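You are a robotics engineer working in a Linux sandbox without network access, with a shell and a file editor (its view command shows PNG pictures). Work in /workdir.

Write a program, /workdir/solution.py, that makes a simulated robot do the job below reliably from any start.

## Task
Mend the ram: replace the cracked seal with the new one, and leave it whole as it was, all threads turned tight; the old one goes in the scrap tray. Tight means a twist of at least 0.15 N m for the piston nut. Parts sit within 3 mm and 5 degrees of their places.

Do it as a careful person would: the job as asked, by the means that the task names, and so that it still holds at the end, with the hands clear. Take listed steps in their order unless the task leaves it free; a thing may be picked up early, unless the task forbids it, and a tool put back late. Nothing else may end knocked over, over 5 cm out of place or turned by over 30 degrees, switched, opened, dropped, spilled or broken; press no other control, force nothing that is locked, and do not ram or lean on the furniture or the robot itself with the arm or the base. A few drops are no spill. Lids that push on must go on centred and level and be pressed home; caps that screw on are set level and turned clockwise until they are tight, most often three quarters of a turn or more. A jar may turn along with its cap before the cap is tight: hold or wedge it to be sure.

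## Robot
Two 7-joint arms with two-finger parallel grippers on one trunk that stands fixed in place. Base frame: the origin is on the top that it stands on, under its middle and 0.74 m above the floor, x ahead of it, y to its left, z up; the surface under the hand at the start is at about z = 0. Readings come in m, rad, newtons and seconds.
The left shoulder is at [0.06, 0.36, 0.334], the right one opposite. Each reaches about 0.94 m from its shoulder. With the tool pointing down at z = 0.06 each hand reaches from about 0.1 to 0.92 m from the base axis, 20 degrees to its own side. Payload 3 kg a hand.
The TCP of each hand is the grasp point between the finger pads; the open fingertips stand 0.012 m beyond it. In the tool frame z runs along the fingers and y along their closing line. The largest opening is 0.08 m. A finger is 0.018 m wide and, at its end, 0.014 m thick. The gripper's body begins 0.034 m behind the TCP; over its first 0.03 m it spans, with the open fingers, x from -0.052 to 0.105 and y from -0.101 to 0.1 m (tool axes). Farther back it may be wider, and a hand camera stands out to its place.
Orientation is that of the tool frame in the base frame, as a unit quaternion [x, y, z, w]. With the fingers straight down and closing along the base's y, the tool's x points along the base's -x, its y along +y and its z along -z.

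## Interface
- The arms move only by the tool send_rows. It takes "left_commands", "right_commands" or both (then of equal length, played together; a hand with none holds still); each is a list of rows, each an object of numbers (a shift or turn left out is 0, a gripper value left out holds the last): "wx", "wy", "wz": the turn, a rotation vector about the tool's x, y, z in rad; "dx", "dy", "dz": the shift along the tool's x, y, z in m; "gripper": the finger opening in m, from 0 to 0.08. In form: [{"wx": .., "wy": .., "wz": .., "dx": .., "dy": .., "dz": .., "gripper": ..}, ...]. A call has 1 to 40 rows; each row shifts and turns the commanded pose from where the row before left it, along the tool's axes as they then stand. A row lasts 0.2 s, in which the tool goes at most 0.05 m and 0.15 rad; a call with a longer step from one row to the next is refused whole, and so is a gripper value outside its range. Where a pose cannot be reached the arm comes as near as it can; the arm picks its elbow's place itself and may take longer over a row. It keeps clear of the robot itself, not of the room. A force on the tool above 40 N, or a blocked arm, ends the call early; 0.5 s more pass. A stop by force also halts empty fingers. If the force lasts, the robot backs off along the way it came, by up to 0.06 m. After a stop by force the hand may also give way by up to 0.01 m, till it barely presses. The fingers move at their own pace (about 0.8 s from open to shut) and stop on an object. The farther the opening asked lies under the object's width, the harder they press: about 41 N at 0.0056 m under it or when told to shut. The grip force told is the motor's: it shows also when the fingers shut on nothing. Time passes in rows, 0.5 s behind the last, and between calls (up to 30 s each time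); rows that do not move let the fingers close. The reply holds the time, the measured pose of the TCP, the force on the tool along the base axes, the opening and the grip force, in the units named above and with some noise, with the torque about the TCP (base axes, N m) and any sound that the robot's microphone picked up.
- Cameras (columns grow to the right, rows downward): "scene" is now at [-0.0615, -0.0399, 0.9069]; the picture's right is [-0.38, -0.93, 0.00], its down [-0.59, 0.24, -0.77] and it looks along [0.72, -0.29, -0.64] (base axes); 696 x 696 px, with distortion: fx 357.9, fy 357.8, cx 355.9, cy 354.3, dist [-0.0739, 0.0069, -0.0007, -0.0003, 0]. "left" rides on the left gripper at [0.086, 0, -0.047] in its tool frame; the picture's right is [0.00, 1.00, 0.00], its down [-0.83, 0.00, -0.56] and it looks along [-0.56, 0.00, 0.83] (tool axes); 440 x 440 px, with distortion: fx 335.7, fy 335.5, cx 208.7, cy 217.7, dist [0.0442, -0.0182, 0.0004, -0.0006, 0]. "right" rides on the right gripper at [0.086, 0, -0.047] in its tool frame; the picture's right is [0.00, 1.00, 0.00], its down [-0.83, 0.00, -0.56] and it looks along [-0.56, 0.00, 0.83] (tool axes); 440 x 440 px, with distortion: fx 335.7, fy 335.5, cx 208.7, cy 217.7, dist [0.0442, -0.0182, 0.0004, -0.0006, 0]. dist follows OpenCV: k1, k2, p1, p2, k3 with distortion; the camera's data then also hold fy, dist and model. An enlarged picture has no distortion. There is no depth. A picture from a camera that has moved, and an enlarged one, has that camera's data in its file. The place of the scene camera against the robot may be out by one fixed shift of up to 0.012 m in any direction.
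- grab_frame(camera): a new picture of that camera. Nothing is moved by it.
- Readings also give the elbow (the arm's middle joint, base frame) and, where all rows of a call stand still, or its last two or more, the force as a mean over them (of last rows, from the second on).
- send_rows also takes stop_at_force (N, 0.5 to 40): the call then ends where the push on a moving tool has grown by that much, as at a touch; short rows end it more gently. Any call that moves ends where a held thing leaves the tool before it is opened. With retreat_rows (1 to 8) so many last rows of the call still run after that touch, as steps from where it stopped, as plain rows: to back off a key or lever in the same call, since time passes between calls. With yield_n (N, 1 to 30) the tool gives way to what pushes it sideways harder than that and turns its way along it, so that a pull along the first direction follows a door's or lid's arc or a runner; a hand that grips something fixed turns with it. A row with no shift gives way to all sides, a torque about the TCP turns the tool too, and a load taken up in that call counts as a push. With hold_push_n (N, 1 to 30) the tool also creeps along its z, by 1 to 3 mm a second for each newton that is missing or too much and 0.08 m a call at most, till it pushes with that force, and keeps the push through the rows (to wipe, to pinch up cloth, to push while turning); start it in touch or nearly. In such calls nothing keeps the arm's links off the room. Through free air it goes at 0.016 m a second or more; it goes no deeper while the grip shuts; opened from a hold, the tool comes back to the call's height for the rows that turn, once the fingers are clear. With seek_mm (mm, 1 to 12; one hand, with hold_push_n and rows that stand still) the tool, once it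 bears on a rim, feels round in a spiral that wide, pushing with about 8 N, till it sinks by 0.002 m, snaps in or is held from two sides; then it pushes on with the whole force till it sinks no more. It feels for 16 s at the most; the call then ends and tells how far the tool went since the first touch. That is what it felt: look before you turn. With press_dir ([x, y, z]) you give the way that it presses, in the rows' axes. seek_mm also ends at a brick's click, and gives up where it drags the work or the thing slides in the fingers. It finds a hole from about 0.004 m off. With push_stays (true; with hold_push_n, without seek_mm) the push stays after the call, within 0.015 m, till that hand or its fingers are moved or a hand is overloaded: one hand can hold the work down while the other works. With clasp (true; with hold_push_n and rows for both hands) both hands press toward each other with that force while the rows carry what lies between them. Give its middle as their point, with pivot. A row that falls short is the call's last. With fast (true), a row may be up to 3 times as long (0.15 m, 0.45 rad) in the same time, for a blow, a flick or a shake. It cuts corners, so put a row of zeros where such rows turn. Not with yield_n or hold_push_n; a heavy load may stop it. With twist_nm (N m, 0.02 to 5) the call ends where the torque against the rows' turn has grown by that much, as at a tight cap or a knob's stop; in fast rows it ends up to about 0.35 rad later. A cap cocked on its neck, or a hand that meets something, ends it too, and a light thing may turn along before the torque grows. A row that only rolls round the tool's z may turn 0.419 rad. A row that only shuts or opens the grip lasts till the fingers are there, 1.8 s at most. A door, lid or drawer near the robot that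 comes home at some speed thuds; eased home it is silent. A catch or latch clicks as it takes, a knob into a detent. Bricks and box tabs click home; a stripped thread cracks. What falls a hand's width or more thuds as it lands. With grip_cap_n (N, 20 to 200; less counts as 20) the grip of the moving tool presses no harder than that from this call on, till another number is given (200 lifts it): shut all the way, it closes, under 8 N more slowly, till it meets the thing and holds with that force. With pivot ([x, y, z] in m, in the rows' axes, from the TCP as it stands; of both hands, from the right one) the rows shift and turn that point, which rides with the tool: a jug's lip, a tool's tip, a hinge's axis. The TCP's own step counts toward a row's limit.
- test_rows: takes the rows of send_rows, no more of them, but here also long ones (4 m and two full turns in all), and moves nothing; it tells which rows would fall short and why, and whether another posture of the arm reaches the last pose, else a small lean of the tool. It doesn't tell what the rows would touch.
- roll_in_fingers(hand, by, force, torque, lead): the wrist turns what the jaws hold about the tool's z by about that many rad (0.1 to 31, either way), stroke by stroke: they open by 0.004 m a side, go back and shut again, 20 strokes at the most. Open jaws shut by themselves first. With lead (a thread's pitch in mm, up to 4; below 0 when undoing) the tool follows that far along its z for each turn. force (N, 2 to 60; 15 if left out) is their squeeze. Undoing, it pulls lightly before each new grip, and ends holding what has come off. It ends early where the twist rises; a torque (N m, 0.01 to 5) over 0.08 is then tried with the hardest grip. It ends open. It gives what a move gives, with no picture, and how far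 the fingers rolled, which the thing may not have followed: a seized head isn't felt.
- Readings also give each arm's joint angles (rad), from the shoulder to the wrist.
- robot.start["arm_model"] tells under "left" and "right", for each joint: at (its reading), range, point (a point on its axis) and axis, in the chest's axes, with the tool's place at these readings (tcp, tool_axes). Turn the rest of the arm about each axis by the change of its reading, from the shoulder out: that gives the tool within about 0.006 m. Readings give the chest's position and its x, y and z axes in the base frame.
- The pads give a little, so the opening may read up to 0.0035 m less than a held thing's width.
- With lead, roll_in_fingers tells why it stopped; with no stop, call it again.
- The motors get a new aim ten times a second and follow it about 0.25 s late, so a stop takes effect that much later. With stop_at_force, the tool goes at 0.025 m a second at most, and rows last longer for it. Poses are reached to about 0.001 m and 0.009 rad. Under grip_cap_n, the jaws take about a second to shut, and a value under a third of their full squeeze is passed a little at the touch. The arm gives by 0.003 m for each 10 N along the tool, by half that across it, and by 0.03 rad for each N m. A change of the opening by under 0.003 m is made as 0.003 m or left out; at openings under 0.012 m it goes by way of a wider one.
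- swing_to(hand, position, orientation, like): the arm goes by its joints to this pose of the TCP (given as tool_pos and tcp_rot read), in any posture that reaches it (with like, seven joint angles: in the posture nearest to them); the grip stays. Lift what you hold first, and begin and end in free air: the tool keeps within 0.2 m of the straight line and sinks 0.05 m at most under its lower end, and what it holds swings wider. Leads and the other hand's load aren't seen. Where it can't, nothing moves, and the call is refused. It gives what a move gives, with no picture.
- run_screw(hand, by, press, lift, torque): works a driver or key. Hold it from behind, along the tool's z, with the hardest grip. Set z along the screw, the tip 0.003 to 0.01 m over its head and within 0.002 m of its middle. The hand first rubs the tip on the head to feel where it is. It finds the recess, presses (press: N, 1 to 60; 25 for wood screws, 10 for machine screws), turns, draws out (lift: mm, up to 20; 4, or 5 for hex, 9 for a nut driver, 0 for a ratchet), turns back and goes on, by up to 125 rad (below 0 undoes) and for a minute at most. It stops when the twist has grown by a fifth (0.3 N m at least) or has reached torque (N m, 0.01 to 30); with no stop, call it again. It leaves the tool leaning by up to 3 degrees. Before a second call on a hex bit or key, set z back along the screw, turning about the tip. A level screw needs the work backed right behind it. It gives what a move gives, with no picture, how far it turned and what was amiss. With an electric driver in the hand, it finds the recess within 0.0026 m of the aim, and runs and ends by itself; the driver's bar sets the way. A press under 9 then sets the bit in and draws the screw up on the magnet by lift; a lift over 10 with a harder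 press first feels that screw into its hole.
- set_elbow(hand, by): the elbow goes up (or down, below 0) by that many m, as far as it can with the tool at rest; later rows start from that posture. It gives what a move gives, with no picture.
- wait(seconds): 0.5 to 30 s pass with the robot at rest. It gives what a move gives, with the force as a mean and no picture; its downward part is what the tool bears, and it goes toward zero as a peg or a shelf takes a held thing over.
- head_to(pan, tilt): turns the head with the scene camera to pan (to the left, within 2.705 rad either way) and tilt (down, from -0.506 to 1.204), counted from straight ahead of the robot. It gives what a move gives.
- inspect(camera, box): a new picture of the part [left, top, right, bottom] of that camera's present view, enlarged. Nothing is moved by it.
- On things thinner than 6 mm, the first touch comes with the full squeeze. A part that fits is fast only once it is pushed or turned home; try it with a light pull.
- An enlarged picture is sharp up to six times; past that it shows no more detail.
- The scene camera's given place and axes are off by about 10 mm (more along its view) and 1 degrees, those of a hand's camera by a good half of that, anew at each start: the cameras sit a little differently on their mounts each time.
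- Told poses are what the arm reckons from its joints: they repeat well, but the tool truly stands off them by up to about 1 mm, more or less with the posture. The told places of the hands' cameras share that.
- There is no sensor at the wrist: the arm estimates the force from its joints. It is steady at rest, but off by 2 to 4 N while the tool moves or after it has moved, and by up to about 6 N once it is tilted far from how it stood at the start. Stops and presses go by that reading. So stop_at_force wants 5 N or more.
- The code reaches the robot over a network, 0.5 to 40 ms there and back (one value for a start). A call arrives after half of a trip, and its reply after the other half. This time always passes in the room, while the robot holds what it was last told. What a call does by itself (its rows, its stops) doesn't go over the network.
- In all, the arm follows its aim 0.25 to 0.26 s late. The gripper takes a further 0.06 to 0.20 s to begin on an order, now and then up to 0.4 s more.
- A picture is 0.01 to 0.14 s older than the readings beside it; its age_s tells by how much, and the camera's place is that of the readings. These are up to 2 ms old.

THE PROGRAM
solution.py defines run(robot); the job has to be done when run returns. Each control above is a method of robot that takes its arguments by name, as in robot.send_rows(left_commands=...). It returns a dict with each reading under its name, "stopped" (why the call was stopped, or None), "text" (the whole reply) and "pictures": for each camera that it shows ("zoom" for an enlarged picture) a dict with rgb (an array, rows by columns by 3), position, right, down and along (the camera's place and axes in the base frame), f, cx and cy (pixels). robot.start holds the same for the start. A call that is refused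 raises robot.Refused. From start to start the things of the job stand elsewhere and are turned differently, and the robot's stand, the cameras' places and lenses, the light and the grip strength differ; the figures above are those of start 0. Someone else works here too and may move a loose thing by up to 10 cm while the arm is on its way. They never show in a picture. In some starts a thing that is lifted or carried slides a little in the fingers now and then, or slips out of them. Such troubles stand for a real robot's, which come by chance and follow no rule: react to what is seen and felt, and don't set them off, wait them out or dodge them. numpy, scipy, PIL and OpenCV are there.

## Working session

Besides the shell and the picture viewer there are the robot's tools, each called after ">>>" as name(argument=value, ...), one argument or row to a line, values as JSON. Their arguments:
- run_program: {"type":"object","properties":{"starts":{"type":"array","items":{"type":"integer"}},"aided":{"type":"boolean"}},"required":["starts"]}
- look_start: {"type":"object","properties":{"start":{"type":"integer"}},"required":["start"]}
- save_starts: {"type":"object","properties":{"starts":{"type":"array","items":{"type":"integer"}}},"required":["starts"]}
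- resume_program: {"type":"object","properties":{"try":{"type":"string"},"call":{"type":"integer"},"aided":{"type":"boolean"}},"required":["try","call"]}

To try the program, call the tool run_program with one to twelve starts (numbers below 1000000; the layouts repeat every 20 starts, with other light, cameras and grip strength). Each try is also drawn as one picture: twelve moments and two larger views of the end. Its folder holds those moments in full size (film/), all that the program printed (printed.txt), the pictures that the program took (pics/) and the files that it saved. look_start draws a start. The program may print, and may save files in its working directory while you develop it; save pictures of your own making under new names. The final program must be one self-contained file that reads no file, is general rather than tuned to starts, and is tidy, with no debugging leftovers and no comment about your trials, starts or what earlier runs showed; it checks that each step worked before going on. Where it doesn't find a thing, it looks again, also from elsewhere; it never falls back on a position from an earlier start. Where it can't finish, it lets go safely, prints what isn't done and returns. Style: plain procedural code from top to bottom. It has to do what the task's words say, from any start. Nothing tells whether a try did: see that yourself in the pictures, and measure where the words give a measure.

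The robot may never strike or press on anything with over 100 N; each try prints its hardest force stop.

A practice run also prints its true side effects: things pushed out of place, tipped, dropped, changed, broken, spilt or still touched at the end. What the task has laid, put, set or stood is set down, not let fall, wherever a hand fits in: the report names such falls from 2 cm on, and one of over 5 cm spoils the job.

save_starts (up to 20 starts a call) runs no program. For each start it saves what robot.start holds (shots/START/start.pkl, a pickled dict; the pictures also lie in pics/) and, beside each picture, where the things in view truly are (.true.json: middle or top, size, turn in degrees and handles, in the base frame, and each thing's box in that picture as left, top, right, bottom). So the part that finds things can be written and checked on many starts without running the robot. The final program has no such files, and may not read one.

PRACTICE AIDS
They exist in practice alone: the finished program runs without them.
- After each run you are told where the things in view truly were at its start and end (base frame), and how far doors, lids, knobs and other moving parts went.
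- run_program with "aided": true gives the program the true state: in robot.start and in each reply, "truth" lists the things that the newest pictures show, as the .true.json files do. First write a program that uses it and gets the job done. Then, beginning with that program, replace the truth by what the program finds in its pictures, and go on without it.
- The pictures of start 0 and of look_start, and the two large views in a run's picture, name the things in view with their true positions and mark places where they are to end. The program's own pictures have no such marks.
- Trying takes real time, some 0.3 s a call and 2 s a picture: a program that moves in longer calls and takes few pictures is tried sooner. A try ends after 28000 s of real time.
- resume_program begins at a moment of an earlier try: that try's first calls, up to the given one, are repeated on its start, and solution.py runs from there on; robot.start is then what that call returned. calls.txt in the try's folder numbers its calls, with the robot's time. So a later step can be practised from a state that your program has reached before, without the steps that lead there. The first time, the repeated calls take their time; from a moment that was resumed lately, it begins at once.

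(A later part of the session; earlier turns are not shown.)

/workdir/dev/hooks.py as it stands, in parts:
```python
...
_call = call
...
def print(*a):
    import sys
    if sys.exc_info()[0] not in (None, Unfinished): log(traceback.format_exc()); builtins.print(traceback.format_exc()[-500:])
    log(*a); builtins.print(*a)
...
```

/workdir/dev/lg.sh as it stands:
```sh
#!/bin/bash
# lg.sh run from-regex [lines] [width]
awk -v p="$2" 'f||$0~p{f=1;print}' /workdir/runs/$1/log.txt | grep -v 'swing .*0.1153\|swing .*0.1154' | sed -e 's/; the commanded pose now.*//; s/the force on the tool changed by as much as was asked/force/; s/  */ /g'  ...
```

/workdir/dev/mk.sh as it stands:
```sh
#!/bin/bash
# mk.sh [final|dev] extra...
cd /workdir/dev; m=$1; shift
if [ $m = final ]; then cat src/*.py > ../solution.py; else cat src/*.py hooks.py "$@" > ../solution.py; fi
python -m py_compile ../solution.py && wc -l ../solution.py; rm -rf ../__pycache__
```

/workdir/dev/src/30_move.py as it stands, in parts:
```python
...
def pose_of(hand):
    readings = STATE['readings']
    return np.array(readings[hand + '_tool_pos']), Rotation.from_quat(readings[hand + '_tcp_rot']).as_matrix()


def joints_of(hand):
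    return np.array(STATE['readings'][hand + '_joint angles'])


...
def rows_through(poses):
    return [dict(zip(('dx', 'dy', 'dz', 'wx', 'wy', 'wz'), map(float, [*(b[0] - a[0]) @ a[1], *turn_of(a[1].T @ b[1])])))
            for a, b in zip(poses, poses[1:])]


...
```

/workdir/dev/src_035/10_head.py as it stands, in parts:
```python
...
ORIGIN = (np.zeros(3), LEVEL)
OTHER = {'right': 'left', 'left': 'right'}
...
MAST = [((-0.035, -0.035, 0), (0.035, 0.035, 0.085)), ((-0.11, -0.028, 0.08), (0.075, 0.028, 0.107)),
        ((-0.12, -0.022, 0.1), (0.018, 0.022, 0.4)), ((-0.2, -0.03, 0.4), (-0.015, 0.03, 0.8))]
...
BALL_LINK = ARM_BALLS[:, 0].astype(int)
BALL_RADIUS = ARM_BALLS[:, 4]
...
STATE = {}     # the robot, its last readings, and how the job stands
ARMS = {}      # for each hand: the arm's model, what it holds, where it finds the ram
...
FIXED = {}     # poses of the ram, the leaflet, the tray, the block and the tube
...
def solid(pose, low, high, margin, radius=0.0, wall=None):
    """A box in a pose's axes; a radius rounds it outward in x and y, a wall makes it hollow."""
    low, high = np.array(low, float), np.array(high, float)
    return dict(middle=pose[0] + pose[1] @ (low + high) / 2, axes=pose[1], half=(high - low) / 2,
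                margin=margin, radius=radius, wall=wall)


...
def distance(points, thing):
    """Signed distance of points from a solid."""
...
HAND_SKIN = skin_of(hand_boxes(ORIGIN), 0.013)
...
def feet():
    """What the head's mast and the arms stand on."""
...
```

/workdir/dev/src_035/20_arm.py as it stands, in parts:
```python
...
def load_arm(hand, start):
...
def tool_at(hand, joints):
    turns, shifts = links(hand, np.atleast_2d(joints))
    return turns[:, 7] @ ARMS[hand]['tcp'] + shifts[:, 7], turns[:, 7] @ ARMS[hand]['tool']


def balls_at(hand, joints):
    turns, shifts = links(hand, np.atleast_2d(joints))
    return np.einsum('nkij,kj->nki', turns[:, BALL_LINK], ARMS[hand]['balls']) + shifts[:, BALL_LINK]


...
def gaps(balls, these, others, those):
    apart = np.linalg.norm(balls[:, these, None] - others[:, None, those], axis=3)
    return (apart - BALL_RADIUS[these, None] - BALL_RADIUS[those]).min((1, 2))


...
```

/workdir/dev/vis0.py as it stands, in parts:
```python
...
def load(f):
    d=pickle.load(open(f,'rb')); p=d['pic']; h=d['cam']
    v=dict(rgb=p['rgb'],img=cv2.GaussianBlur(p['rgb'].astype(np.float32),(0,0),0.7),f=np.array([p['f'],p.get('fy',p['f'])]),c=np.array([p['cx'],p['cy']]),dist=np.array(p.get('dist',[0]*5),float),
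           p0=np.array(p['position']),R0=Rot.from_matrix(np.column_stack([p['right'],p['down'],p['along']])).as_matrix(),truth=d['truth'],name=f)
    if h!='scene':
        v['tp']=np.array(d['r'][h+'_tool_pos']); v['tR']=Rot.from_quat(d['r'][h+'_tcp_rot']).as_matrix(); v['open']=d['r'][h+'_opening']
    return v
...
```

```bash
cd /workdir; dev/lg.sh 049_start600002 'over_tray left' 75 230 | grep -v REFUSED | sed -n 1,50p
```

```text
[ 748.2] over_tray left @354
[ 753.0] swing left ([ 0.2802 -0.2388 0.108 ] tilt180) -> False TRUE [0.198, 0.022, 0.179] y13.0 t21 p[0.1999 0.0251 0.1908] op0.0492 F[-1.5, 1.1, -3.2] 6s
[ 753.0] TRAVEL FAILED left [ 0.2802 -0.2388 0.108 ] [ 1.2156 0.57 0.0019 1.8709 0.0032 0.7033 -2.244 ] at [0.1999 0.0251 0.1908] [ 1.274 0.042 -0.417 2.485 -2.457 -0.546 -2.798]
[ 753.0] swing left ([ 0.2803 -0.239 0.108 ] tilt180) -> False TRUE [0.198, 0.022, 0.179] y13.0 t21 p[0.1999 0.0251 0.1908] op0.0492 F[-1.5, 1.1, -3.2] 
[ 753.0] TRAVEL FAILED left [ 0.2803 -0.239 0.108 ] [ 1.2169 0.5689 0.0005 1.8738 0.0053 0.6974 -1.1983] at [0.1999 0.0251 0.1908] [ 1.274 0.042 -0.417 2.485 -2.457 -0.546 -2.798]
[ 753.0] swing left ([ 0.292 -0.2365 0.108 ] tilt180) -> False TRUE [0.198, 0.022, 0.179] y13.0 t21 p[0.1999 0.0251 0.1908] op0.0492 F[-1.5, 1.1, -3.2] 
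[ 753.0] TRAVEL FAILED left [ 0.292 -0.2365 0.108 ] [ 1.1983 0.5741 0.0005 1.8641 0.0056 0.7041 -1.7407] at [0.1999 0.0251 0.1908] [ 1.274 0.042 -0.417 2.485 -2.457 -0.546 -2.798]
[ 753.0] swing left ([ 0.2806 -0.2389 0.108 ] tilt180) -> False TRUE [0.198, 0.022, 0.179] y13.0 t21 p[0.1999 0.0251 0.1908] op0.0492 F[-1.5, 1.1, -3.2] 
[ 753.0] TRAVEL FAILED left [ 0.2806 -0.2389 0.108 ] [ 1.224 0.5687 -0.0063 1.8745 0.0003 0.6959 0.9014] at [0.1999 0.0251 0.1908] [ 1.274 0.042 -0.417 2.485 -2.457 -0.546 -2.798]
[ 753.0] swing left ([ 0.2923 -0.2364 0.108 ] tilt180) -> False TRUE [0.198, 0.022, 0.179] y13.0 t21 p[0.1999 0.0251 0.1908] op0.0492 F[-1.5, 1.1, -3.2] 
[ 753.0] TRAVEL FAILED left [ 0.2923 -0.2364 0.108 ] [ 1.3236 0.5784 -0.1314 1.8641 0.1045 0.7052 1.3401] at [0.1999 0.0251 0.1908] [ 1.274 0.042 -0.417 2.485 -2.457 -0.546 -2.798]
[ 753.0] swing left ([ 0.2803 -0.2388 0.108 ] tilt180) -> False TRUE [0.198, 0.022, 0.179] y13.0 t21 p[0.1999 0.0251 0.1908] op0.0492 F[-1.5, 1.1, -3.2] 
[ 753.0] TRAVEL FAILED left [ 0.2803 -0.2388 0.108 ] [ 1.1783 0.5707 0.0416 1.8699 -0.0325 0.7054 -2.7442] at [0.1999 0.0251 0.1908] [ 1.274 0.042 -0.417 2.485 -2.457 -0.546 -2.798]
[ 753.0] swing left ([ 0.2803 -0.239 0.108 ] tilt180) -> False TRUE [0.198, 0.022, 0.179] y13.0 t21 p[0.1999 0.0251 0.1908] op0.0492 F[-1.5, 1.1, -3.2] 
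[ 753.0] TRAVEL FAILED left [ 0.2803 -0.239 0.108 ] [ 1.2171 0.5685 0.0004 1.875 0.0035 0.695 -0.6731] at [0.1999 0.0251 0.1908] [ 1.274 0.042 -0.417 2.485 -2.457 -0.546 -2.798]
[ 753.0] swing left ([ 0.2805 -0.239 0.108 ] tilt180) -> False TRUE [0.198, 0.022, 0.179] y13.0 t21 p[0.1999 0.0251 0.1908] op0.0492 F[-1.5, 1.1, -3.2] 
[ 753.0] TRAVEL FAILED left [ 0.2805 -0.239 0.108 ] [ 1.2177 0.5684 0.0002 1.8755 -0.0025 0.6941 0.3791] at [0.1999 0.0251 0.1908] [ 1.274 0.042 -0.417 2.485 -2.457 -0.546 -2.798]
[ 753.0] first_reached (<left c2.0 az-18 l0 [ 0.2802 -0.2388 0.018 ]> <left c2.0 az42 l0 [ 0.2803 -0.239 0.018 ]> ..108) -> None 16s
[ 753.0] over_tray -> None TRUE [0.198, 0.022, 0.179] y13.0 t21 p[0.1999 0.0251 0.1908] op0.0492 F[-1.5, 1.1, -3.2] 16s
[ 753.0] park left None @358
[ 761.0] swing left ([ 0.225 -0.1252 0.064 ] tilt180) -> False TRUE [0.199, -0.107, 0.16] y101.0 t30 p[ 0.1987 -0.1007 0.1703] op0.0492 F[-1.5, 3.2, -2.6] 5s
[ 761.0] TRAVEL FAILED left [ 0.225 -0.1252 0.064 ] [ 1.2437 0.4002 -0.0011 2.3443 0.0044 0.3933 -0.3322] at [ 0.1987 -0.1007 0.1703] [ 1.25 0.169 -0.246 2.443 -1.789 -0.262 -1.84 ]
[ 761.0] swing left ([ 0.2249 -0.1249 0.064 ] tilt180) -> False TRUE [0.199, -0.107, 0.16] y101.0 t30 p[ 0.1987 -0.1007 0.1703] op0.0492 F[-1.5, 3.2, -2.6] 
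[ 761.0] TRAVEL FAILED left [ 0.2249 -0.1249 0.064 ] [ 1.0541 0.4076 0.1675 2.3375 -0.1649 0.4105 -2.8291] at [ 0.1987 -0.1007 0.1703] [ 1.25 0.169 -0.246 2.443 -1.789 -0.262 -1.84 ]
[ 761.0] swing left ([ 0.4499 -0.1999 0.064 ] tilt180) -> False TRUE [0.199, -0.107, 0.16] y101.0 t30 p[ 0.1987 -0.1007 0.1703] op0.0492 F[-1.5, 3.2, -2.6] 
[ 761.0] TRAVEL FAILED left [ 0.4499 -0.1999 0.064 ] [ 0.9388 0.7678 0.0262 1.6491 -0.0249 0.7286 -2.689 ] at [ 0.1987 -0.1007 0.1703] [ 1.25 0.169 -0.246 2.443 -1.789 -0.262 -1.84 ]
[ 761.0] swing left ([ 0.4248 -0.225 0.064 ] tilt180) -> False TRUE [0.199, -0.107, 0.16] y101.0 t30 p[ 0.1987 -0.1007 0.1703] op0.0492 F[-1.5, 3.2, -2.6] 
[ 761.0] TRAVEL FAILED left [ 0.4248 -0.225 0.064 ] [ 1.0114 0.7863 0.001 1.6143 0.0039 0.7431 -2.1325] at [ 0.1987 -0.1007 0.1703] [ 1.25 0.169 -0.246 2.443 -1.789 -0.262 -1.84 ]
[ 761.0] swing left ([ 0.2251 -0.1251 0.064 ] tilt180) -> False TRUE [0.199, -0.107, 0.16] y101.0 t30 p[ 0.1987 -0.1007 0.1703] op0.0492 F[-1.5, 3.2, -2.6] 
[ 761.0] TRAVEL FAILED left [ 0.2251 -0.1251 0.064 ] [ 1.2404 0.4001 0.0017 2.3444 -0.0038 0.3931 0.1982] at [ 0.1987 -0.1007 0.1703] [ 1.25 0.169 -0.246 2.443 -1.789 -0.262 -1.84 ]
[ 761.0] swing left ([ 0.4249 -0.2251 0.064 ] tilt180) -> False TRUE [0.199, -0.107, 0.16] y101.0 t30 p[ 0.1987 -0.1007 0.1703] op0.0492 F[-1.5, 3.2, -2.6] 
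[ 761.0] TRAVEL FAILED left [ 0.4249 -0.2251 0.064 ] [ 1.0117 0.7857 0.0005 1.616 0.0054 0.74 -1.61 ] at [ 0.1987 -0.1007 0.1703] [ 1.25 0.169 -0.246 2.443 -1.789 -0.262 -1.84 ]
[ 761.0] swing left ([ 0.4499 -0.2001 0.064 ] tilt180) -> False TRUE [0.199, -0.107, 0.16] y101.0 t30 p[ 0.1987 -0.1007 0.1703] op0.0492 F[-1.5, 3.2, -2.6] 
[ 761.0] TRAVEL FAILED left [ 0.4499 -0.2001 0.064 ] [ 0.9614 0.7661 0.0004 1.6535 0.005 0.7203 -1.1366] at [ 0.1987 -0.1007 0.1703] [ 1.25 0.169 -0.246 2.443 -1.789 -0.262 -1.84 ]
[ 761.0] swing left ([ 0.475 -0.2002 0.064 ] tilt180) -> False TRUE [0.199, -0.107, 0.16] y101.0 t30 p[ 0.1987 -0.1007 0.1703] op0.0492 F[-1.5, 3.2, -2.6] 
[ 761.0] TRAVEL FAILED left [ 0.475 -0.2002 0.064 ] [ 0.9322 0.8055 0.0003 1.5798 0.0032 0.7531 -0.6408] at [ 0.1987 -0.1007 0.1703] [ 1.25 0.169 -0.246 2.443 -1.789 -0.262 -1.84 ]
[ 761.0] first_reached (<left c3.0 az90 l0 [ 0.225 -0.1252 0.014 ]> <left c3.0 az-60 l0 [ 0.2249 -0.1249 0.014 ]> ..258) -> None 17s
[ 761.0] Not done: there is no place to set the cracked seal down. Not on the rod: new seal, thick washer, cushion sleeve, buffer ring, piston plate, guide ring, backing ring, piston nut. The cracked seal is not in the scrap tray.
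[ 768.2] park left None @360
[ 768.2] swing left ([ 0.225 -0.1252 0.064 ] tilt180) -> False TRUE [0.199, -0.107, 0.16] y101.0 t30 p[ 0.1987 -0.1008 0.1703] op0.0492 F[-1.7, 3.4, -2.6] 
[ 768.2] TRAVEL FAILED left [ 0.225 -0.1252 0.064 ] [ 1.2437 0.4002 -0.0011 2.3443 0.0044 0.3933 -0.3322] at [ 0.1987 -0.1008 0.1703] [ 1.251 0.169 -0.246 2.443 -1.789 -0.26 -1.84 ]
```

View /workdir/runs/049_start600002/film/11_775s.png

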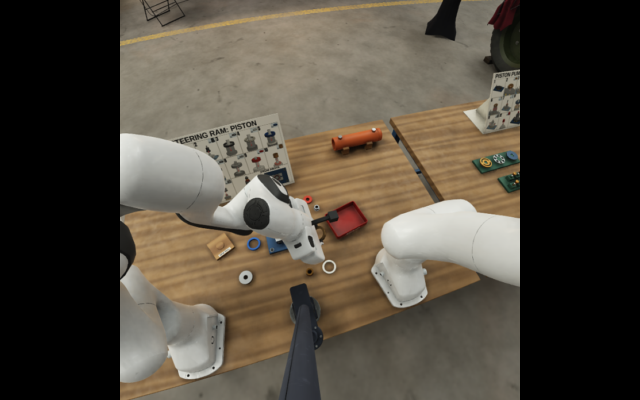

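```bash
cd /workdir; ls dev; ls runs/049_start600002/*.pkl | tail -3; sed -n 60,85p dev/src/20_arm.py; grep -c REFUSED runs/04[5-9]*/log.txt runs/03[0-4]*/log.txt | grep -v ':0'
```

```text
askew.pkl
ba.py
ba_data.pkl
ba_mounts.pkl
cal0.pkl
cal1.pkl
cal10.pkl
cal11.pkl
cal12.pkl
cal13.pkl
cal14.pkl
cal15.pkl
cal16.pkl
cal17.pkl
cal18.pkl
cal19.pkl
cal2.pkl
cal3.pkl
cal4.pkl
cal5.pkl
cal6.pkl
cal7.pkl
cal8.pkl
cal9.pkl
calbak
e1.py
e2.py
e3.py
e4.py
e5.py
e6.py
e7.py
e8.py
ed.py
ev.sh
hooks.py
kin.py
lg.sh
lib0.py
lib1.py
mk.sh
off.py
pairs.pkl
seal0.pkl
seal1.pkl
seal10.pkl
seal11.pkl
seal12.pkl
seal13.pkl
seal14.pkl
seal15.pkl
seal16.pkl
seal17.pkl
seal18.pkl
seal19.pkl
seal2.pkl
seal3.pkl
seal4.pkl
seal5.pkl
seal6.pkl
seal7.pkl
seal8.pkl
seal9.pkl
sl.sh
src
src_022
src_023
src_024
src_025
src_027
src_030
src_031
src_034
src_035
t1.py
t10.py
t11.py
t12.py
t13.py
t14.py
t15.py
t16.py
t17.py
t18.py
t2.py
t20.py
t21.py
t22.py
t23.py
t3.py
t30.py
t31.py
t32.py
t33.py
t34.py
t35.py
t36.py
t37.py
t38.py
t39.py
t4.py
t40.py
t41.py
t42.py
t43.py
t5.py
t50.py
t51.py
t52.py
t53.py
t6.py
t60.py
t61.py
t7.py
t8.py
t9.py
vis0.py
x_body.py
x_carry.py
x_drop.py
x_nut.py
x_off.py
x_seal.py
x_tmp.py
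x_truth.py
x_watch.py
runs/049_start600002/s052_views_of.pkl
runs/049_start600002/s053_set_down.pkl
runs/049_start600002/s054_pick.pkl
        miss = np.hstack([places - tcp, 0.3 * turn_of(axes @ (turns[:, 7] @ arm['tool']).transpose(0, 2, 1))])
        if step == steps:
            return joints, np.linalg.norm(miss, axis=1) < 0.002
        about = np.einsum('nkij,kj->nki', turns[:, :7], arm['axis'])
        through = np.einsum('nkij,kj->nki', turns[:, :7], arm['point']) + shifts[:, :7]
        effect = np.concatenate([np.cross(about, tcp[:, None] - through), 0.3 * about], 2) * ~stuck[..., None]
        relief = -ease * np.clip(strain(hand, joints)[1], -1, 1) * (step < 0.7 * steps)
        rest = miss - np.einsum('nki,nk->ni', effect, relief)
        change = relief + (effect @ np.linalg.solve(effect.transpose(0, 2, 1) @ effect + 2e-4 * np.eye(6), rest[..., None]))[..., 0]
        joints += change * np.minimum(1, 0.5 / np.maximum(np.abs(change).max(1, keepdims=True), 1e-9))
        stuck = (joints < low) | (joints > high)
        joints = np.clip(joints, low, high)


def first_guesses(hand, places, axes):
    """Three postures for each pose to start from, with the last joint already rolled about right."""
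    arm = ARMS[hand]
    swing = bearing(places - 0.2 * axes[:, :, 2] - arm['shoulder']) * arm['axis'][0, 2]
    guesses = []
    for twist, bend in ((0.0, 1.3), (2.0, 0.8), (-2.0, 0.8)):
        joints = np.column_stack([swing, np.tile((0.2, 0, 2.2, twist, bend, 0), (len(places), 1))])
        wanted = tool_at(hand, joints)[1].transpose(0, 2, 1) @ axes
        roll = np.arctan2(wanted[:, 1, 0] - wanted[:, 0, 1], wanted[:, 0, 0] + wanted[:, 1, 1]) * roll_sense(hand)
        middle = (arm['low'][6] + arm['high'][6]) / 2
        joints[:, 6] = middle + wrapped(roll - middle)
        guesses.append(np.clip(joints, arm['low'] + 0.03, arm['high'] - 0.03))
runs/045_start330004/log.txt:4
runs/049_start600002/log.txt:48
runs/049_start600004/log.txt:1
runs/049_start600007/log.txt:2
runs/049_start600009/log.txt:2
runs/049_start600018/log.txt:2
runs/030_start10/log.txt:1
runs/031_start104/log.txt:2
runs/031_start112/log.txt:2
runs/034_start249/log.txt:2
```

```bash
cd /workdir; cat dev/x_tmp.py dev/x_carry.py | head -80; for r in 045_start330004 049_start600007 049_start600009 049_start600018 031_start104 031_start112 034_start249; do echo == $r; grep -A3 REFUSED runs/$r/log.txt | cut -c1-230 | head -8; done
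```

```text
def run(robot):
    STATE.update({'robot': robot, 'readings': robot.start, 'on rod': [], 'hand': {}, 'above': 0.0, 'kept free': [], 'random': np.random.default_rng(0)})
    for hand in OTHER: load_arm(hand, robot.start)
    rest('right'); h = 'left'; out = {}
    goal = np.array([0.35, -0.1, 0.4]), pointing(np.array(np.radians(165)), LEAN)
    j, c = postures(h, goal[0][None], goal[1][None], 0.08, bench_solids())
    builtins.print(travel(h, goal, j[0]), pose_of(h)[0])
    def rec(): return np.r_[pose_of(h)[0], turn_of(pose_of(h)[1] @ goal[1].T), joints_of(h)]
    def step(v, n=1): _send(h, [dict(zip(('dx', 'dy', 'dz'), map(float, np.array(v) @ goal[1])))] * n + [{}]); return rec()
    for k, v in enumerate(np.eye(3)):
        out[f'small{k}'] = np.array([rec()] + [step(v * 0.0002) for _ in range(20)] + [step(-v * 0.0002) for _ in range(20)])
    out['down'] = np.array([rec()] + [step(-UP * 0.002, 2) for _ in range(15)] + [step(UP * 0.002, 2) for _ in range(15)])
    out['still'] = np.array([step(UP * 0) for _ in range(5)])
    pickle.dump(out, open('steps.pkl', 'wb'))
import sys
_run_along3, _swing_through3 = run_along, swing_through
def carry_note(*a):
    with open('carry.txt', 'a') as f: builtins.print(STATE['readings']['time'], *a, file=f)
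def run_along(hand, poses):
    f = sys._getframe(1)
    while f and f.f_code.co_name not in ('glide', 'swing'): f = f.f_back
    if ARMS[hand]['holds'] and f and f.f_code.co_name == 'glide':
        L = f.f_locals; plain = None
        for lw, h in itertools.product((False, True), L['heights']):
            over = [shifted(pose, UP * max(h - pose[0][2], 0)) for pose in (L['start'], L['goal'])]
            path = [L['start']] + line(L['start'], over[0]) + [over[0]] + arc(*over, 0, lw) + [over[1]] + line(over[1], L['goal'])
            end = follow(hand, joints_of(hand), path, L['solids'], 0.012)
            if end is not None and np.abs(end - L['joints']).max() < 1.5: plain = h; break
        carry_note('glide', ARMS[hand]['holds'][0].replace(' ', '_'), hand, 'height', round(L['height'], 2), 'bow', L['bow'], 'plain', plain and round(plain, 2), 'top', round(max(p[0][2] for p in poses), 2), 'rows', len(poses), 'edge', round(past_edge(poses), 2), poses[0][0], poses[-1][0])
    return _run_along3(hand, poses)
def swing_through(hand, stations):
    if ARMS[hand]['holds'] and stations:
        js = np.concatenate([np.linspace(a, b, 10) for a, b in zip([joints_of(hand)] + stations, stations)]); P = tool_at(hand, js)[0]
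        carry_note('swing', ARMS[hand]['holds'][0].replace(' ', '_'), hand, 'stations', len(stations), 'top', round(P[:, 2].max(), 2), 'edge', round(past_edge([(p, 0) for p in P]), 2), P[0], P[-1])
    return _swing_through3(hand, stations)
== 045_start330004
[ 512.1] REFUSED swing_to it found no way there; nothing moved
[ 512.1] REFUSED swing_to it found no way there; nothing moved
[ 512.1]    swing left ([ 0.4224 -0.3015  0.0663] tilt132)  -> False TRUE [0.425, -0.266, 0.239] y-118.0 t37 p[ 0.4249 -0.26    0.2499] op0.0488 F[0.0, -0.9, -0.7] 10s
[ 512.1]    TRAVEL FAILED left [ 0.4224 -0.3015  0.0663] [ 1.2692  1.1957 -0.0353  0.9373 -0.8138  1.3309 -1.0275] at [ 0.4249 -0.26    0.2499] [ 1.007  0.862 -0.003  0.937  0.122  1.6   -0.278]
[ 525.3]    swing left ([0.2515 0.2526 0.0663] tilt132)  -> True TRUE [0.25, 0.251, 0.054] y15.0 t0 p[0.2508 0.2523 0.0666] op0.0488 F[-1.4, 0.1, 0.7] 22s
--
[ 563.5] REFUSED swing_to it found no way there; nothing moved
[ 563.5] REFUSED swing_to it found no way there; nothing moved
== 049_start600007
[ 967.0] REFUSED swing_to it found no way there; nothing moved
[ 967.0] REFUSED swing_to it found no way there; nothing moved
[ 967.0]    swing right ([ 0.1036 -0.1364  0.068 ] tilt144)  -> False  p[ 0.1948 -0.126   0.3119] op0.063 F[-0.4, 2.3, -1.8] 4s
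[ 967.0]    TRAVEL FAILED right [ 0.1036 -0.1364  0.068 ] [ 0.16   -0.6174  1.6021  3.0069 -1.8888  0.0023  0.1598] at [ 0.1948 -0.126   0.3119] [ 0.379 -1.096  0.723  2.812 -2.723 -0.548  0.103]
[ 973.2]    swing right ([ 0.1153 -0.8478  0.4067] tilt174)  -> True  p[ 0.1156 -0.8469  0.4072] op0.063 F[-1.1, 0.3, -1.1] 4s
== 049_start600009
[ 956.8] REFUSED swing_to it found no way there; nothing moved
[ 956.8] REFUSED swing_to it found no way there; nothing moved
[ 956.8]    swing right ([ 0.1151 -0.8477  0.4067] tilt174)  -> False  p[ 0.2525 -0.1497  0.1831] op0.0701 F[0.4, -0.5, -5.1] 4s
[ 959.8]    #520 test_rows: right hand would fall short: row 1, 2, 3, 4, 5 (row 1: the arm would meet the robot's body; short by 0.02 m and 0.0 rad; another posture of the arm reaches the last pose)
[ 967.7]    swing right ([ 0.1151 -0.8477  0.4067] tilt174)  -> True  p[ 0.1159 -0.8472  0.4067] op0.0701 F[-1.1, -0.6, -2.7] 9s
== 049_start600018
[ 898.0] REFUSED swing_to it found no way there; nothing moved
[ 898.0] REFUSED swing_to it found no way there; nothing moved
[ 898.0]     swing left ([ 0.4497 -0.1     0.062 ] tilt180)  -> False TRUE [0.287, 0.104, 0.229] y140.0 t37 p[0.2843 0.1067 0.2345] op0.0503 F[1.9, -1.2, -1.4] 3s
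[ 898.0]     TRAVEL FAILED left [ 0.4497 -0.1     0.062 ] [ 0.874   0.5834 -0.0061  2.0041  0.008   0.5548  0.8622] at [0.2843 0.1067 0.2345] [ 0.812 -0.482  0.408  2.911  2.154 -0.099  1.417]
[ 903.0]    first_reached (<left c3.7 az180 l0 [ 0.4497 -0.1     0.012 ]> <left c3.8 az-150 l0 [ 0.4497 -0.1002  0.012 ]> ..179) -> <left c3.8 az-150 l0 [ 0.4497 -0.1002  0.012 ]>   10s
== 031_start104
[ 509.4] REFUSED swing_to it found no way there; nothing moved
[ 509.4] REFUSED swing_to it found no way there; nothing moved
[ 509.4]    swing left ([ 0.4224 -0.3015  0.0667] tilt132)  -> False  p[ 0.351  -0.2362  0.2227] op0.0486 F[0.8, 1.2, -1.5] 5s
[ 509.4]    TRAVEL FAILED left [ 0.4224 -0.3015  0.0667] [ 1.2685  1.1928 -0.0349  0.9416 -0.8134  1.329  -1.0268] at [ 0.351  -0.2362  0.2227] [ 1.084  0.894 -0.012  0.948  0.126  1.826  0.335]
[ 514.4]   first_reached (<left c6.1 az30 l48 [ 0.4224 -0.3015  0.0167]> <left c6.9 az120 l48 [0.1265 0.1974 0.0167]> ..18) -> <left c6.9 az120 l48 [0.1265 0.1974 0.0167]>   10s
== 031_start112
[ 620.0] REFUSED swing_to it found no way there; nothing moved
[ 620.0] REFUSED swing_to it found no way there; nothing moved
[ 620.0]    swing right ([ 0.8536 -0.1329  0.119 ] tilt164)  -> False  p[ 0.7713 -0.008   0.0749] op0.0498 F[3.0, 2.8, -0.9] 5s
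[ 620.0]    TRAVEL FAILED right [ 0.8536 -0.1329  0.119 ] [ 0.3236  1.1121 -0.0175  0.9174 -0.239   0.9381 -2.171 ] at [ 0.7713 -0.008   0.0749] [ 0.578  1.155 -0.23   0.927  0.265  1.047 -0.41 ]
[ 625.5]   first_reached (<right c5.9 az-30 l16 [ 0.8536 -0.1329  0.029 ]> <right c6.1 az-15 l16 [ 0.8535 -0.133   0.029 ]> ..8) -> <right c6.1 az-0 l16 [ 0.8535 -0.1332  0.029 ]>   11s
== 034_start249
[1396.3] REFUSED swing_to it found no way there; nothing moved
[1396.3] REFUSED swing_to it found no way there; nothing moved
[1396.3]   swing left ([0.1271 0.1831 0.065 ] tilt180)  -> False  p[0.3495 0.0378 0.1011] op0.0328 F[1.0, -1.9, -0.1] 4s
[1396.3]   TRAVEL FAILED left [0.1271 0.1831 0.065 ] [ 2.1226  0.1887 -1.2742  2.9865 -2.0687 -0.2057 -1.4538] at [0.3495 0.0378 0.1011] [ 1.88   0.26  -1.     2.641 -1.002  0.258 -0.698]
[1396.3]  first_reached (<left c4.5 az-71 l0 [0.1271 0.1831 0.015 ]>) -> None   6s
```

```bash
cd /workdir; cat > dev/x_tmp.py <<'E'
def run(robot):
    d = pickle.load(open('/workdir/runs/049_start600002/s054_pick.pkl', 'rb')) if os.path.exists('/workdir/runs/049_start600002/s054_pick.pkl') else None
    builtins.print('pkl', d is not None, 'arm_model' in robot.start)
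    STATE.update({'robot': robot, 'readings': robot.start, 'on rod': [], 'hand': {}, 'above': 0.0, 'kept free': [], 'random': np.random.default_rng(0)})
    if d: ARMS.update(d['ARMS'])
    else:
        for hand in OTHER: load_arm(hand, robot.start)
    h = 'left'; q0 = joints_of(h); builtins.print(q0)
    q1 = np.array([1.2156, 0.57, 0.0019, 1.8709, 0.0032, 0.7033, -2.244])
    def go(q, like=True):
        p, a = (v[0] for v in tool_at(h, q))
        try:
            r = _call('swing_to', hand=h, position=p.tolist(), orientation=Rotation.from_matrix(a).as_quat().tolist(), **(dict(like=q.tolist()) if like else {}))
            return True
        except robot.Refused as e:
            return False
    for f in (0.05, 0.1, 0.2, 0.333, 0.4, 0.5, 0.6, 0.667, 0.8, 1.0):
        q = q0 + f * (q1 - q0); t = STATE['readings']['time']
        ok = go(q)
        builtins.print(f, ok, q.round(2), tool_at(h, q)[0][0].round(3), '->', joints_of(h).round(2), round(STATE['readings']['time'] - t, 1))
        if ok:
            back = go(q0); builtins.print('    back', back, joints_of(h).round(2))
E
dev/mk.sh dev x_tmp.py
```

```text
2352 ../solution.py
```

>>> resume_program(
  try="049_start600002",
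  call=358,
  aided=true,
)

```text
start 600002: the program ran to its end; ended at 760 s after 13 calls; force stops 0; side effects: ram seal old is still touched; picture: runs/050_start600002/film.png
truly, at the start (base frame, m): piston body middle [0.29, 0.0, 0.083], turned -90.0 degrees; guide ring middle [0.29, 0.0, 0.072], turned -90.0 degrees; new seal middle [0.294, 0.126, 0.005], turned 64.0 degrees; backing ring middle [0.29, 0.0, 0.095], turned -90.0 degrees; guide ring middle [0.29, 0.0, 0.102], turned -90.0 degrees; piston plate middle [0.29, 0.0, 0.112], turned -90.0 degrees; buffer ring middle [0.29, 0.0, 0.121], turned -90.0 degrees; cushion sleeve middle [0.29, 0.0, 0.135], turned -90.0 degrees; thick washer middle [0.29, 0.0, 0.148], turned -90.0 degrees; piston nut middle [0.29, 0.0, 0.157], turned -90.0 degrees; cracked seal middle [0.29, 0.0, 0.087], turned -90.0 degrees; ram scrap top [0.282, -0.245, 0.004], turned -78.0 degrees; ram tube middle [0.66, -0.44, 0.049], turned 0.0 degrees; leaflet middle [0.615, 0.119, 0.133], turned -88.0 degrees
truly, at the end (base frame, m): backing ring middle [0.124, -0.124, 0.003], turned -33.0 degrees; guide ring middle [0.423, 0.05, 0.004], turned -149.0 degrees; piston plate middle [0.175, 0.175, 0.005], turned -30.0 degrees; buffer ring middle [0.424, -0.126, 0.005], turned -148.0 degrees; cushion sleeve middle [0.125, -0.05, 0.01], turned -45.0 degrees; thick washer middle [0.45, -0.049, 0.003], turned -77.0 degrees; piston nut middle [0.374, -0.151, 0.007], turned -121.0 degrees; cracked seal middle [0.198, 0.021, 0.179], turned 12.0 degrees; ram scrap top [0.282, -0.245, 0.004], turned -78.0 degrees; seal block middle [0.321, 0.25, 0.008], turned -66.0 degrees; scrap tray middle [0.282, -0.245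, 0.016], turned -78.0 degrees; piston middle [0.21, -1.04, 0.036], turned -90.0 degrees; leaflet middle [0.615, 0.119, 0.133], turned -88.0 degrees; piston middle [0.21, -1.08, 0.036], turned -90.0 degrees; piston middle [0.25, -1.06, 0.036], turned -90.0 degrees
pkl True True
[ 1.274  0.042 -0.417  2.485 -2.457 -0.546 -2.798]
0.05 True [ 1.27  0.07 -0.4   2.45 -2.33 -0.48 -2.77] [ 0.209 -0.009  0.192] -> [ 1.27  0.07 -0.39  2.45 -2.33 -0.48 -2.78] 1.0
    back True [ 1.26  0.04 -0.4   2.48 -2.47 -0.55 -2.78]
0.1 True [ 1.27  0.09 -0.38  2.42 -2.21 -0.42 -2.74] [ 0.219 -0.042  0.194] -> [ 1.25  0.09 -0.35  2.42 -2.22 -0.42 -2.74] 1.0
    back True [ 1.22  0.04 -0.36  2.49 -2.45 -0.55 -2.8 ]
0.2 True [ 1.26  0.15 -0.33  2.36 -1.96 -0.3  -2.69] [ 0.243 -0.101  0.199] -> [ 1.18  0.15 -0.25  2.36 -1.99 -0.29 -2.67] 1.4
    back True [ 1.16  0.04 -0.3   2.48 -2.47 -0.54 -2.78]
0.333 False [ 1.25  0.22 -0.28  2.28 -1.64 -0.13 -2.61] [ 0.28  -0.162  0.205] -> [ 1.16  0.04 -0.3   2.48 -2.47 -0.54 -2.78] 0.0
0.4 False [ 1.25  0.25 -0.25  2.24 -1.47 -0.05 -2.58] [ 0.298 -0.185  0.206] -> [ 1.16  0.04 -0.3   2.48 -2.47 -0.54 -2.78] 0.0
0.5 False [ 1.24  0.31 -0.21  2.18 -1.23  0.08 -2.52] [ 0.321 -0.21   0.203] -> [ 1.16  0.04 -0.3   2.48 -2.47 -0.54 -2.78] 0.0
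0.6 False [ 1.24  0.36 -0.17  2.12 -0.98  0.2  -2.47] [ 0.337 -0.225  0.193] -> [ 1.16  0.04 -0.3   2.48 -2.47 -0.54 -2.78] 0.0
0.667 False [ 1.24  0.39 -0.14  2.08 -0.82  0.29 -2.43] [ 0.342 -0.231  0.182] -> [ 1.16  0.04 -0.3   2.48 -2.47 -0.54 -2.78] 0.0
0.8 False [ 1.23  0.46 -0.08  1.99 -0.49  0.45 -2.35] [ 0.336 -0.235  0.154] -> [ 1.16  0.04 -0.3   2.48 -2.47 -0.54 -2.78] 0.0
1.0 False [ 1.22  0.57  0.    1.87  0.    0.7  -2.24] [ 0.28  -0.239  0.108] -> [ 1.16  0.04 -0.3   2.48 -2.47 -0.54 -2.78] 0.0
```

```bash
cd /workdir; cat > dev/x_tmp.py <<'E'
def run(robot):
    d = pickle.load(open('/workdir/runs/049_start600002/s054_pick.pkl', 'rb'))
    STATE.update({'robot': robot, 'readings': robot.start, 'on rod': [], 'hand': {}, 'above': 0.0, 'kept free': [], 'random': np.random.default_rng(0)})
    ARMS.update(d['ARMS']); FIXED.update(d['FIXED'])
    h = 'left'; q0 = joints_of(h); builtins.print(q0, joints_of('right'))
    q1 = np.array([1.2156, 0.57, 0.0019, 1.8709, 0.0032, 0.7033, -2.244])
    def go(q, like=True):
        p, a = (v[0] for v in tool_at(h, q))
        try:
            r = _call('swing_to', hand=h, position=p.tolist(), orientation=Rotation.from_matrix(a).as_quat().tolist(), **(dict(like=q.tolist()) if like else {}))
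            return True
        except robot.Refused as e:
            return False
    def gapsof(q):
        b, o = balls_at(h, q), balls_at('right', joints_of('right'))
        mast = [solid(ORIGIN, low, high, 0.0) for low, high in MAST]
        skin = tool_at(h, q)[0][0] + HAND_SKIN @ tool_at(h, q)[1][0].T
        return np.round([gaps(b, BALL_LINK >= 6, b, BALL_LINK <= 3)[0], gaps(b, BALL_LINK >= 0, o, BALL_LINK >= 0)[0], min((distance(b[0], m) - BALL_RADIUS).min() for m in mast), min(distance(skin, m).min() for m in mast),
            min(distance(skin, m).min() for m in feet())], 3)
    for f in np.arange(0, 1.01, 0.1): builtins.print(round(f, 1), gapsof(q0 + f * (q1 - q0)))
    for f in np.arange(0.05, 1.01, 0.05):
        q = q0 + f * (q1 - q0); t = STATE['readings']['time']
        ok = go(q)
        builtins.print(round(f, 2), ok, q.round(2), tool_at(h, q)[0][0].round(3), '->', joints_of(h).round(2), round(STATE['readings']['time'] - t, 1))
        if not ok:
            p, a = (v[0] for v in tool_at(h, q))
            builtins.print('     ', _call('test_rows', left_commands=rows_through([pose_of(h), (p, a)]))['text'][:200])
E
dev/mk.sh dev x_tmp.py
```

```text
2357 ../solution.py
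```

>>> resume_program(
  try="049_start600002",
  call=358,
  aided=true,
)

```text
start 600002: the program ran to its end; ended at 771 s after 20 calls; force stops 0; side effects: ram seal old is still touched; picture: runs/051_start600002/film.png
truly, at the start (base frame, m): piston body middle [0.29, 0.0, 0.083], turned -90.0 degrees; guide ring middle [0.29, 0.0, 0.072], turned -90.0 degrees; new seal middle [0.294, 0.126, 0.005], turned 64.0 degrees; backing ring middle [0.29, 0.0, 0.095], turned -90.0 degrees; guide ring middle [0.29, 0.0, 0.102], turned -90.0 degrees; piston plate middle [0.29, 0.0, 0.112], turned -90.0 degrees; buffer ring middle [0.29, 0.0, 0.121], turned -90.0 degrees; cushion sleeve middle [0.29, 0.0, 0.135], turned -90.0 degrees; thick washer middle [0.29, 0.0, 0.148], turned -90.0 degrees; piston nut middle [0.29, 0.0, 0.157], turned -90.0 degrees; cracked seal middle [0.29, 0.0, 0.087], turned -90.0 degrees; ram scrap top [0.282, -0.245, 0.004], turned -78.0 degrees; ram tube middle [0.66, -0.44, 0.049], turned 0.0 degrees; leaflet middle [0.615, 0.119, 0.133], turned -88.0 degrees
truly, at the end (base frame, m): piston body middle [0.29, 0.0, 0.083], turned -91.0 degrees; guide ring middle [0.29, 0.0, 0.072], turned -91.0 degrees; backing ring middle [0.289, 0.0, 0.079], turned -91.0 degrees; new seal middle [0.294, 0.126, 0.005], turned 64.0 degrees; backing ring middle [0.124, -0.124, 0.003], turned -33.0 degrees; guide ring middle [0.423, 0.05, 0.004], turned -149.0 degrees; piston plate middle [0.175, 0.175, 0.005], turned -30.0 degrees; cushion sleeve middle [0.125, -0.05, 0.01], turned -45.0 degrees; piston nut middle [0.374, -0.151, 0.007], turned -121.0 degrees; cracked seal middle [0.281, -0.239, 0.096], turned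 173.0 degrees; scrap tray middle [0.282, -0.245, 0.016], turned -78.0 degrees; piston middle [0.21, -1.04, 0.036], turned -90.0 degrees; ram tube middle [0.66, -0.44, 0.049], turned 0.0 degrees; piston middle [0.21, -1.08, 0.036], turned -90.0 degrees; piston middle [0.25, -1.06, 0.036], turned -90.0 degrees
77] [ 0.209 -0.009  0.192] -> [ 1.27  0.07 -0.39  2.45 -2.33 -0.48 -2.78] 1.0
0.1 True [ 1.27  0.09 -0.38  2.42 -2.21 -0.42 -2.74] [ 0.219 -0.042  0.194] -> [ 1.26  0.09 -0.37  2.43 -2.21 -0.42 -2.75] 0.9
0.15 True [ 1.27  0.12 -0.35  2.39 -2.09 -0.36 -2.71] [ 0.231 -0.073  0.196] -> [ 1.25  0.12 -0.34  2.39 -2.09 -0.36 -2.71] 0.9
0.2 True [ 1.26  0.15 -0.33  2.36 -1.96 -0.3  -2.69] [ 0.243 -0.101  0.199] -> [ 1.23  0.14 -0.3   2.37 -1.95 -0.29 -2.71] 0.9
0.25 True [ 1.26  0.17 -0.31  2.33 -1.84 -0.23 -2.66] [ 0.257 -0.126  0.202] -> [ 1.25  0.18 -0.3   2.32 -1.88 -0.23 -2.62] 0.9
0.3 True [ 1.26  0.2  -0.29  2.3  -1.72 -0.17 -2.63] [ 0.271 -0.149  0.204] -> [ 1.24  0.2  -0.27  2.29 -1.78 -0.17 -2.57] 0.9
0.35 True [ 1.25  0.23 -0.27  2.27 -1.6  -0.11 -2.6 ] [ 0.284 -0.168  0.206] -> [ 1.27  0.23 -0.28  2.26 -1.62 -0.11 -2.57] 0.9
0.4 True [ 1.25  0.25 -0.25  2.24 -1.47 -0.05 -2.58] [ 0.298 -0.185  0.206] -> [ 1.27  0.26 -0.27  2.23 -1.49 -0.05 -2.56] 0.9
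0.45 True [ 1.25  0.28 -0.23  2.21 -1.35  0.02 -2.55] [ 0.31  -0.199  0.205] -> [ 1.26  0.28 -0.24  2.21 -1.35  0.01 -2.55] 0.9
0.5 True [ 1.24  0.31 -0.21  2.18 -1.23  0.08 -2.52] [ 0.321 -0.21   0.203] -> [ 1.21  0.3  -0.17  2.17 -1.26  0.09 -2.5 ] 0.9
0.55 True [ 1.24  0.33 -0.19  2.15 -1.1   0.14 -2.49] [ 0.33  -0.219  0.199] -> [ 1.19  0.33 -0.14  2.14 -1.13  0.15 -2.47] 0.9
0.6 True [ 1.24  0.36 -0.17  2.12 -0.98  0.2  -2.47] [ 0.337 -0.225  0.193] -> [ 1.18  0.36 -0.1   2.11 -1.01  0.22 -2.45] 0.9
0.65 True [ 1.24  0.39 -0.14  2.09 -0.86  0.27 -2.44] [ 0.342 -0.229  0.185] -> [ 1.17  0.38 -0.07  2.08 -0.91  0.29 -2.4 ] 0.9
0.7 True [ 1.23  0.41 -0.12  2.06 -0.73  0.33 -2.41] [ 0.343 -0.232  0.176] -> [ 1.19  0.41 -0.08  2.05 -0.78  0.33 -2.38] 0.9
0.75 True [ 1.23  0.44 -0.1   2.02 -0.61  0.39 -2.38] [ 0.341 -0.234  0.166] -> [ 1.25  0.44 -0.13  2.02 -0.59  0.39 -2.4 ] 1.0
0.8 True [ 1.23  0.46 -0.08  1.99 -0.49  0.45 -2.35] [ 0.336 -0.235  0.154] -> [ 1.19  0.46 -0.05  1.99 -0.52  0.46 -2.34] 0.9
0.85 True [ 1.22  0.49 -0.06  1.96 -0.37  0.52 -2.33] [ 0.328 -0.236  0.142] -> [ 1.17  0.49 -0.    1.96 -0.41  0.53 -2.3 ] 0.9
0.9 True [ 1.22  0.52 -0.04  1.93 -0.24  0.58 -2.3 ] [ 0.315 -0.236  0.13 ] -> [ 1.24  0.52 -0.06  1.93 -0.24  0.58 -2.3 ] 1.0
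0.95 True [ 1.22  0.54 -0.02  1.9  -0.12  0.64 -2.27] [ 0.299 -0.237  0.119] -> [ 1.21  0.54 -0.01  1.9  -0.14  0.64 -2.26] 0.9
1.0 True [ 1.22  0.57  0.    1.87  0.    0.7  -2.24] [ 0.28  -0.239  0.108] -> [ 1.18  0.57  0.04  1.87 -0.03  0.71 -2.22] 0.8
```

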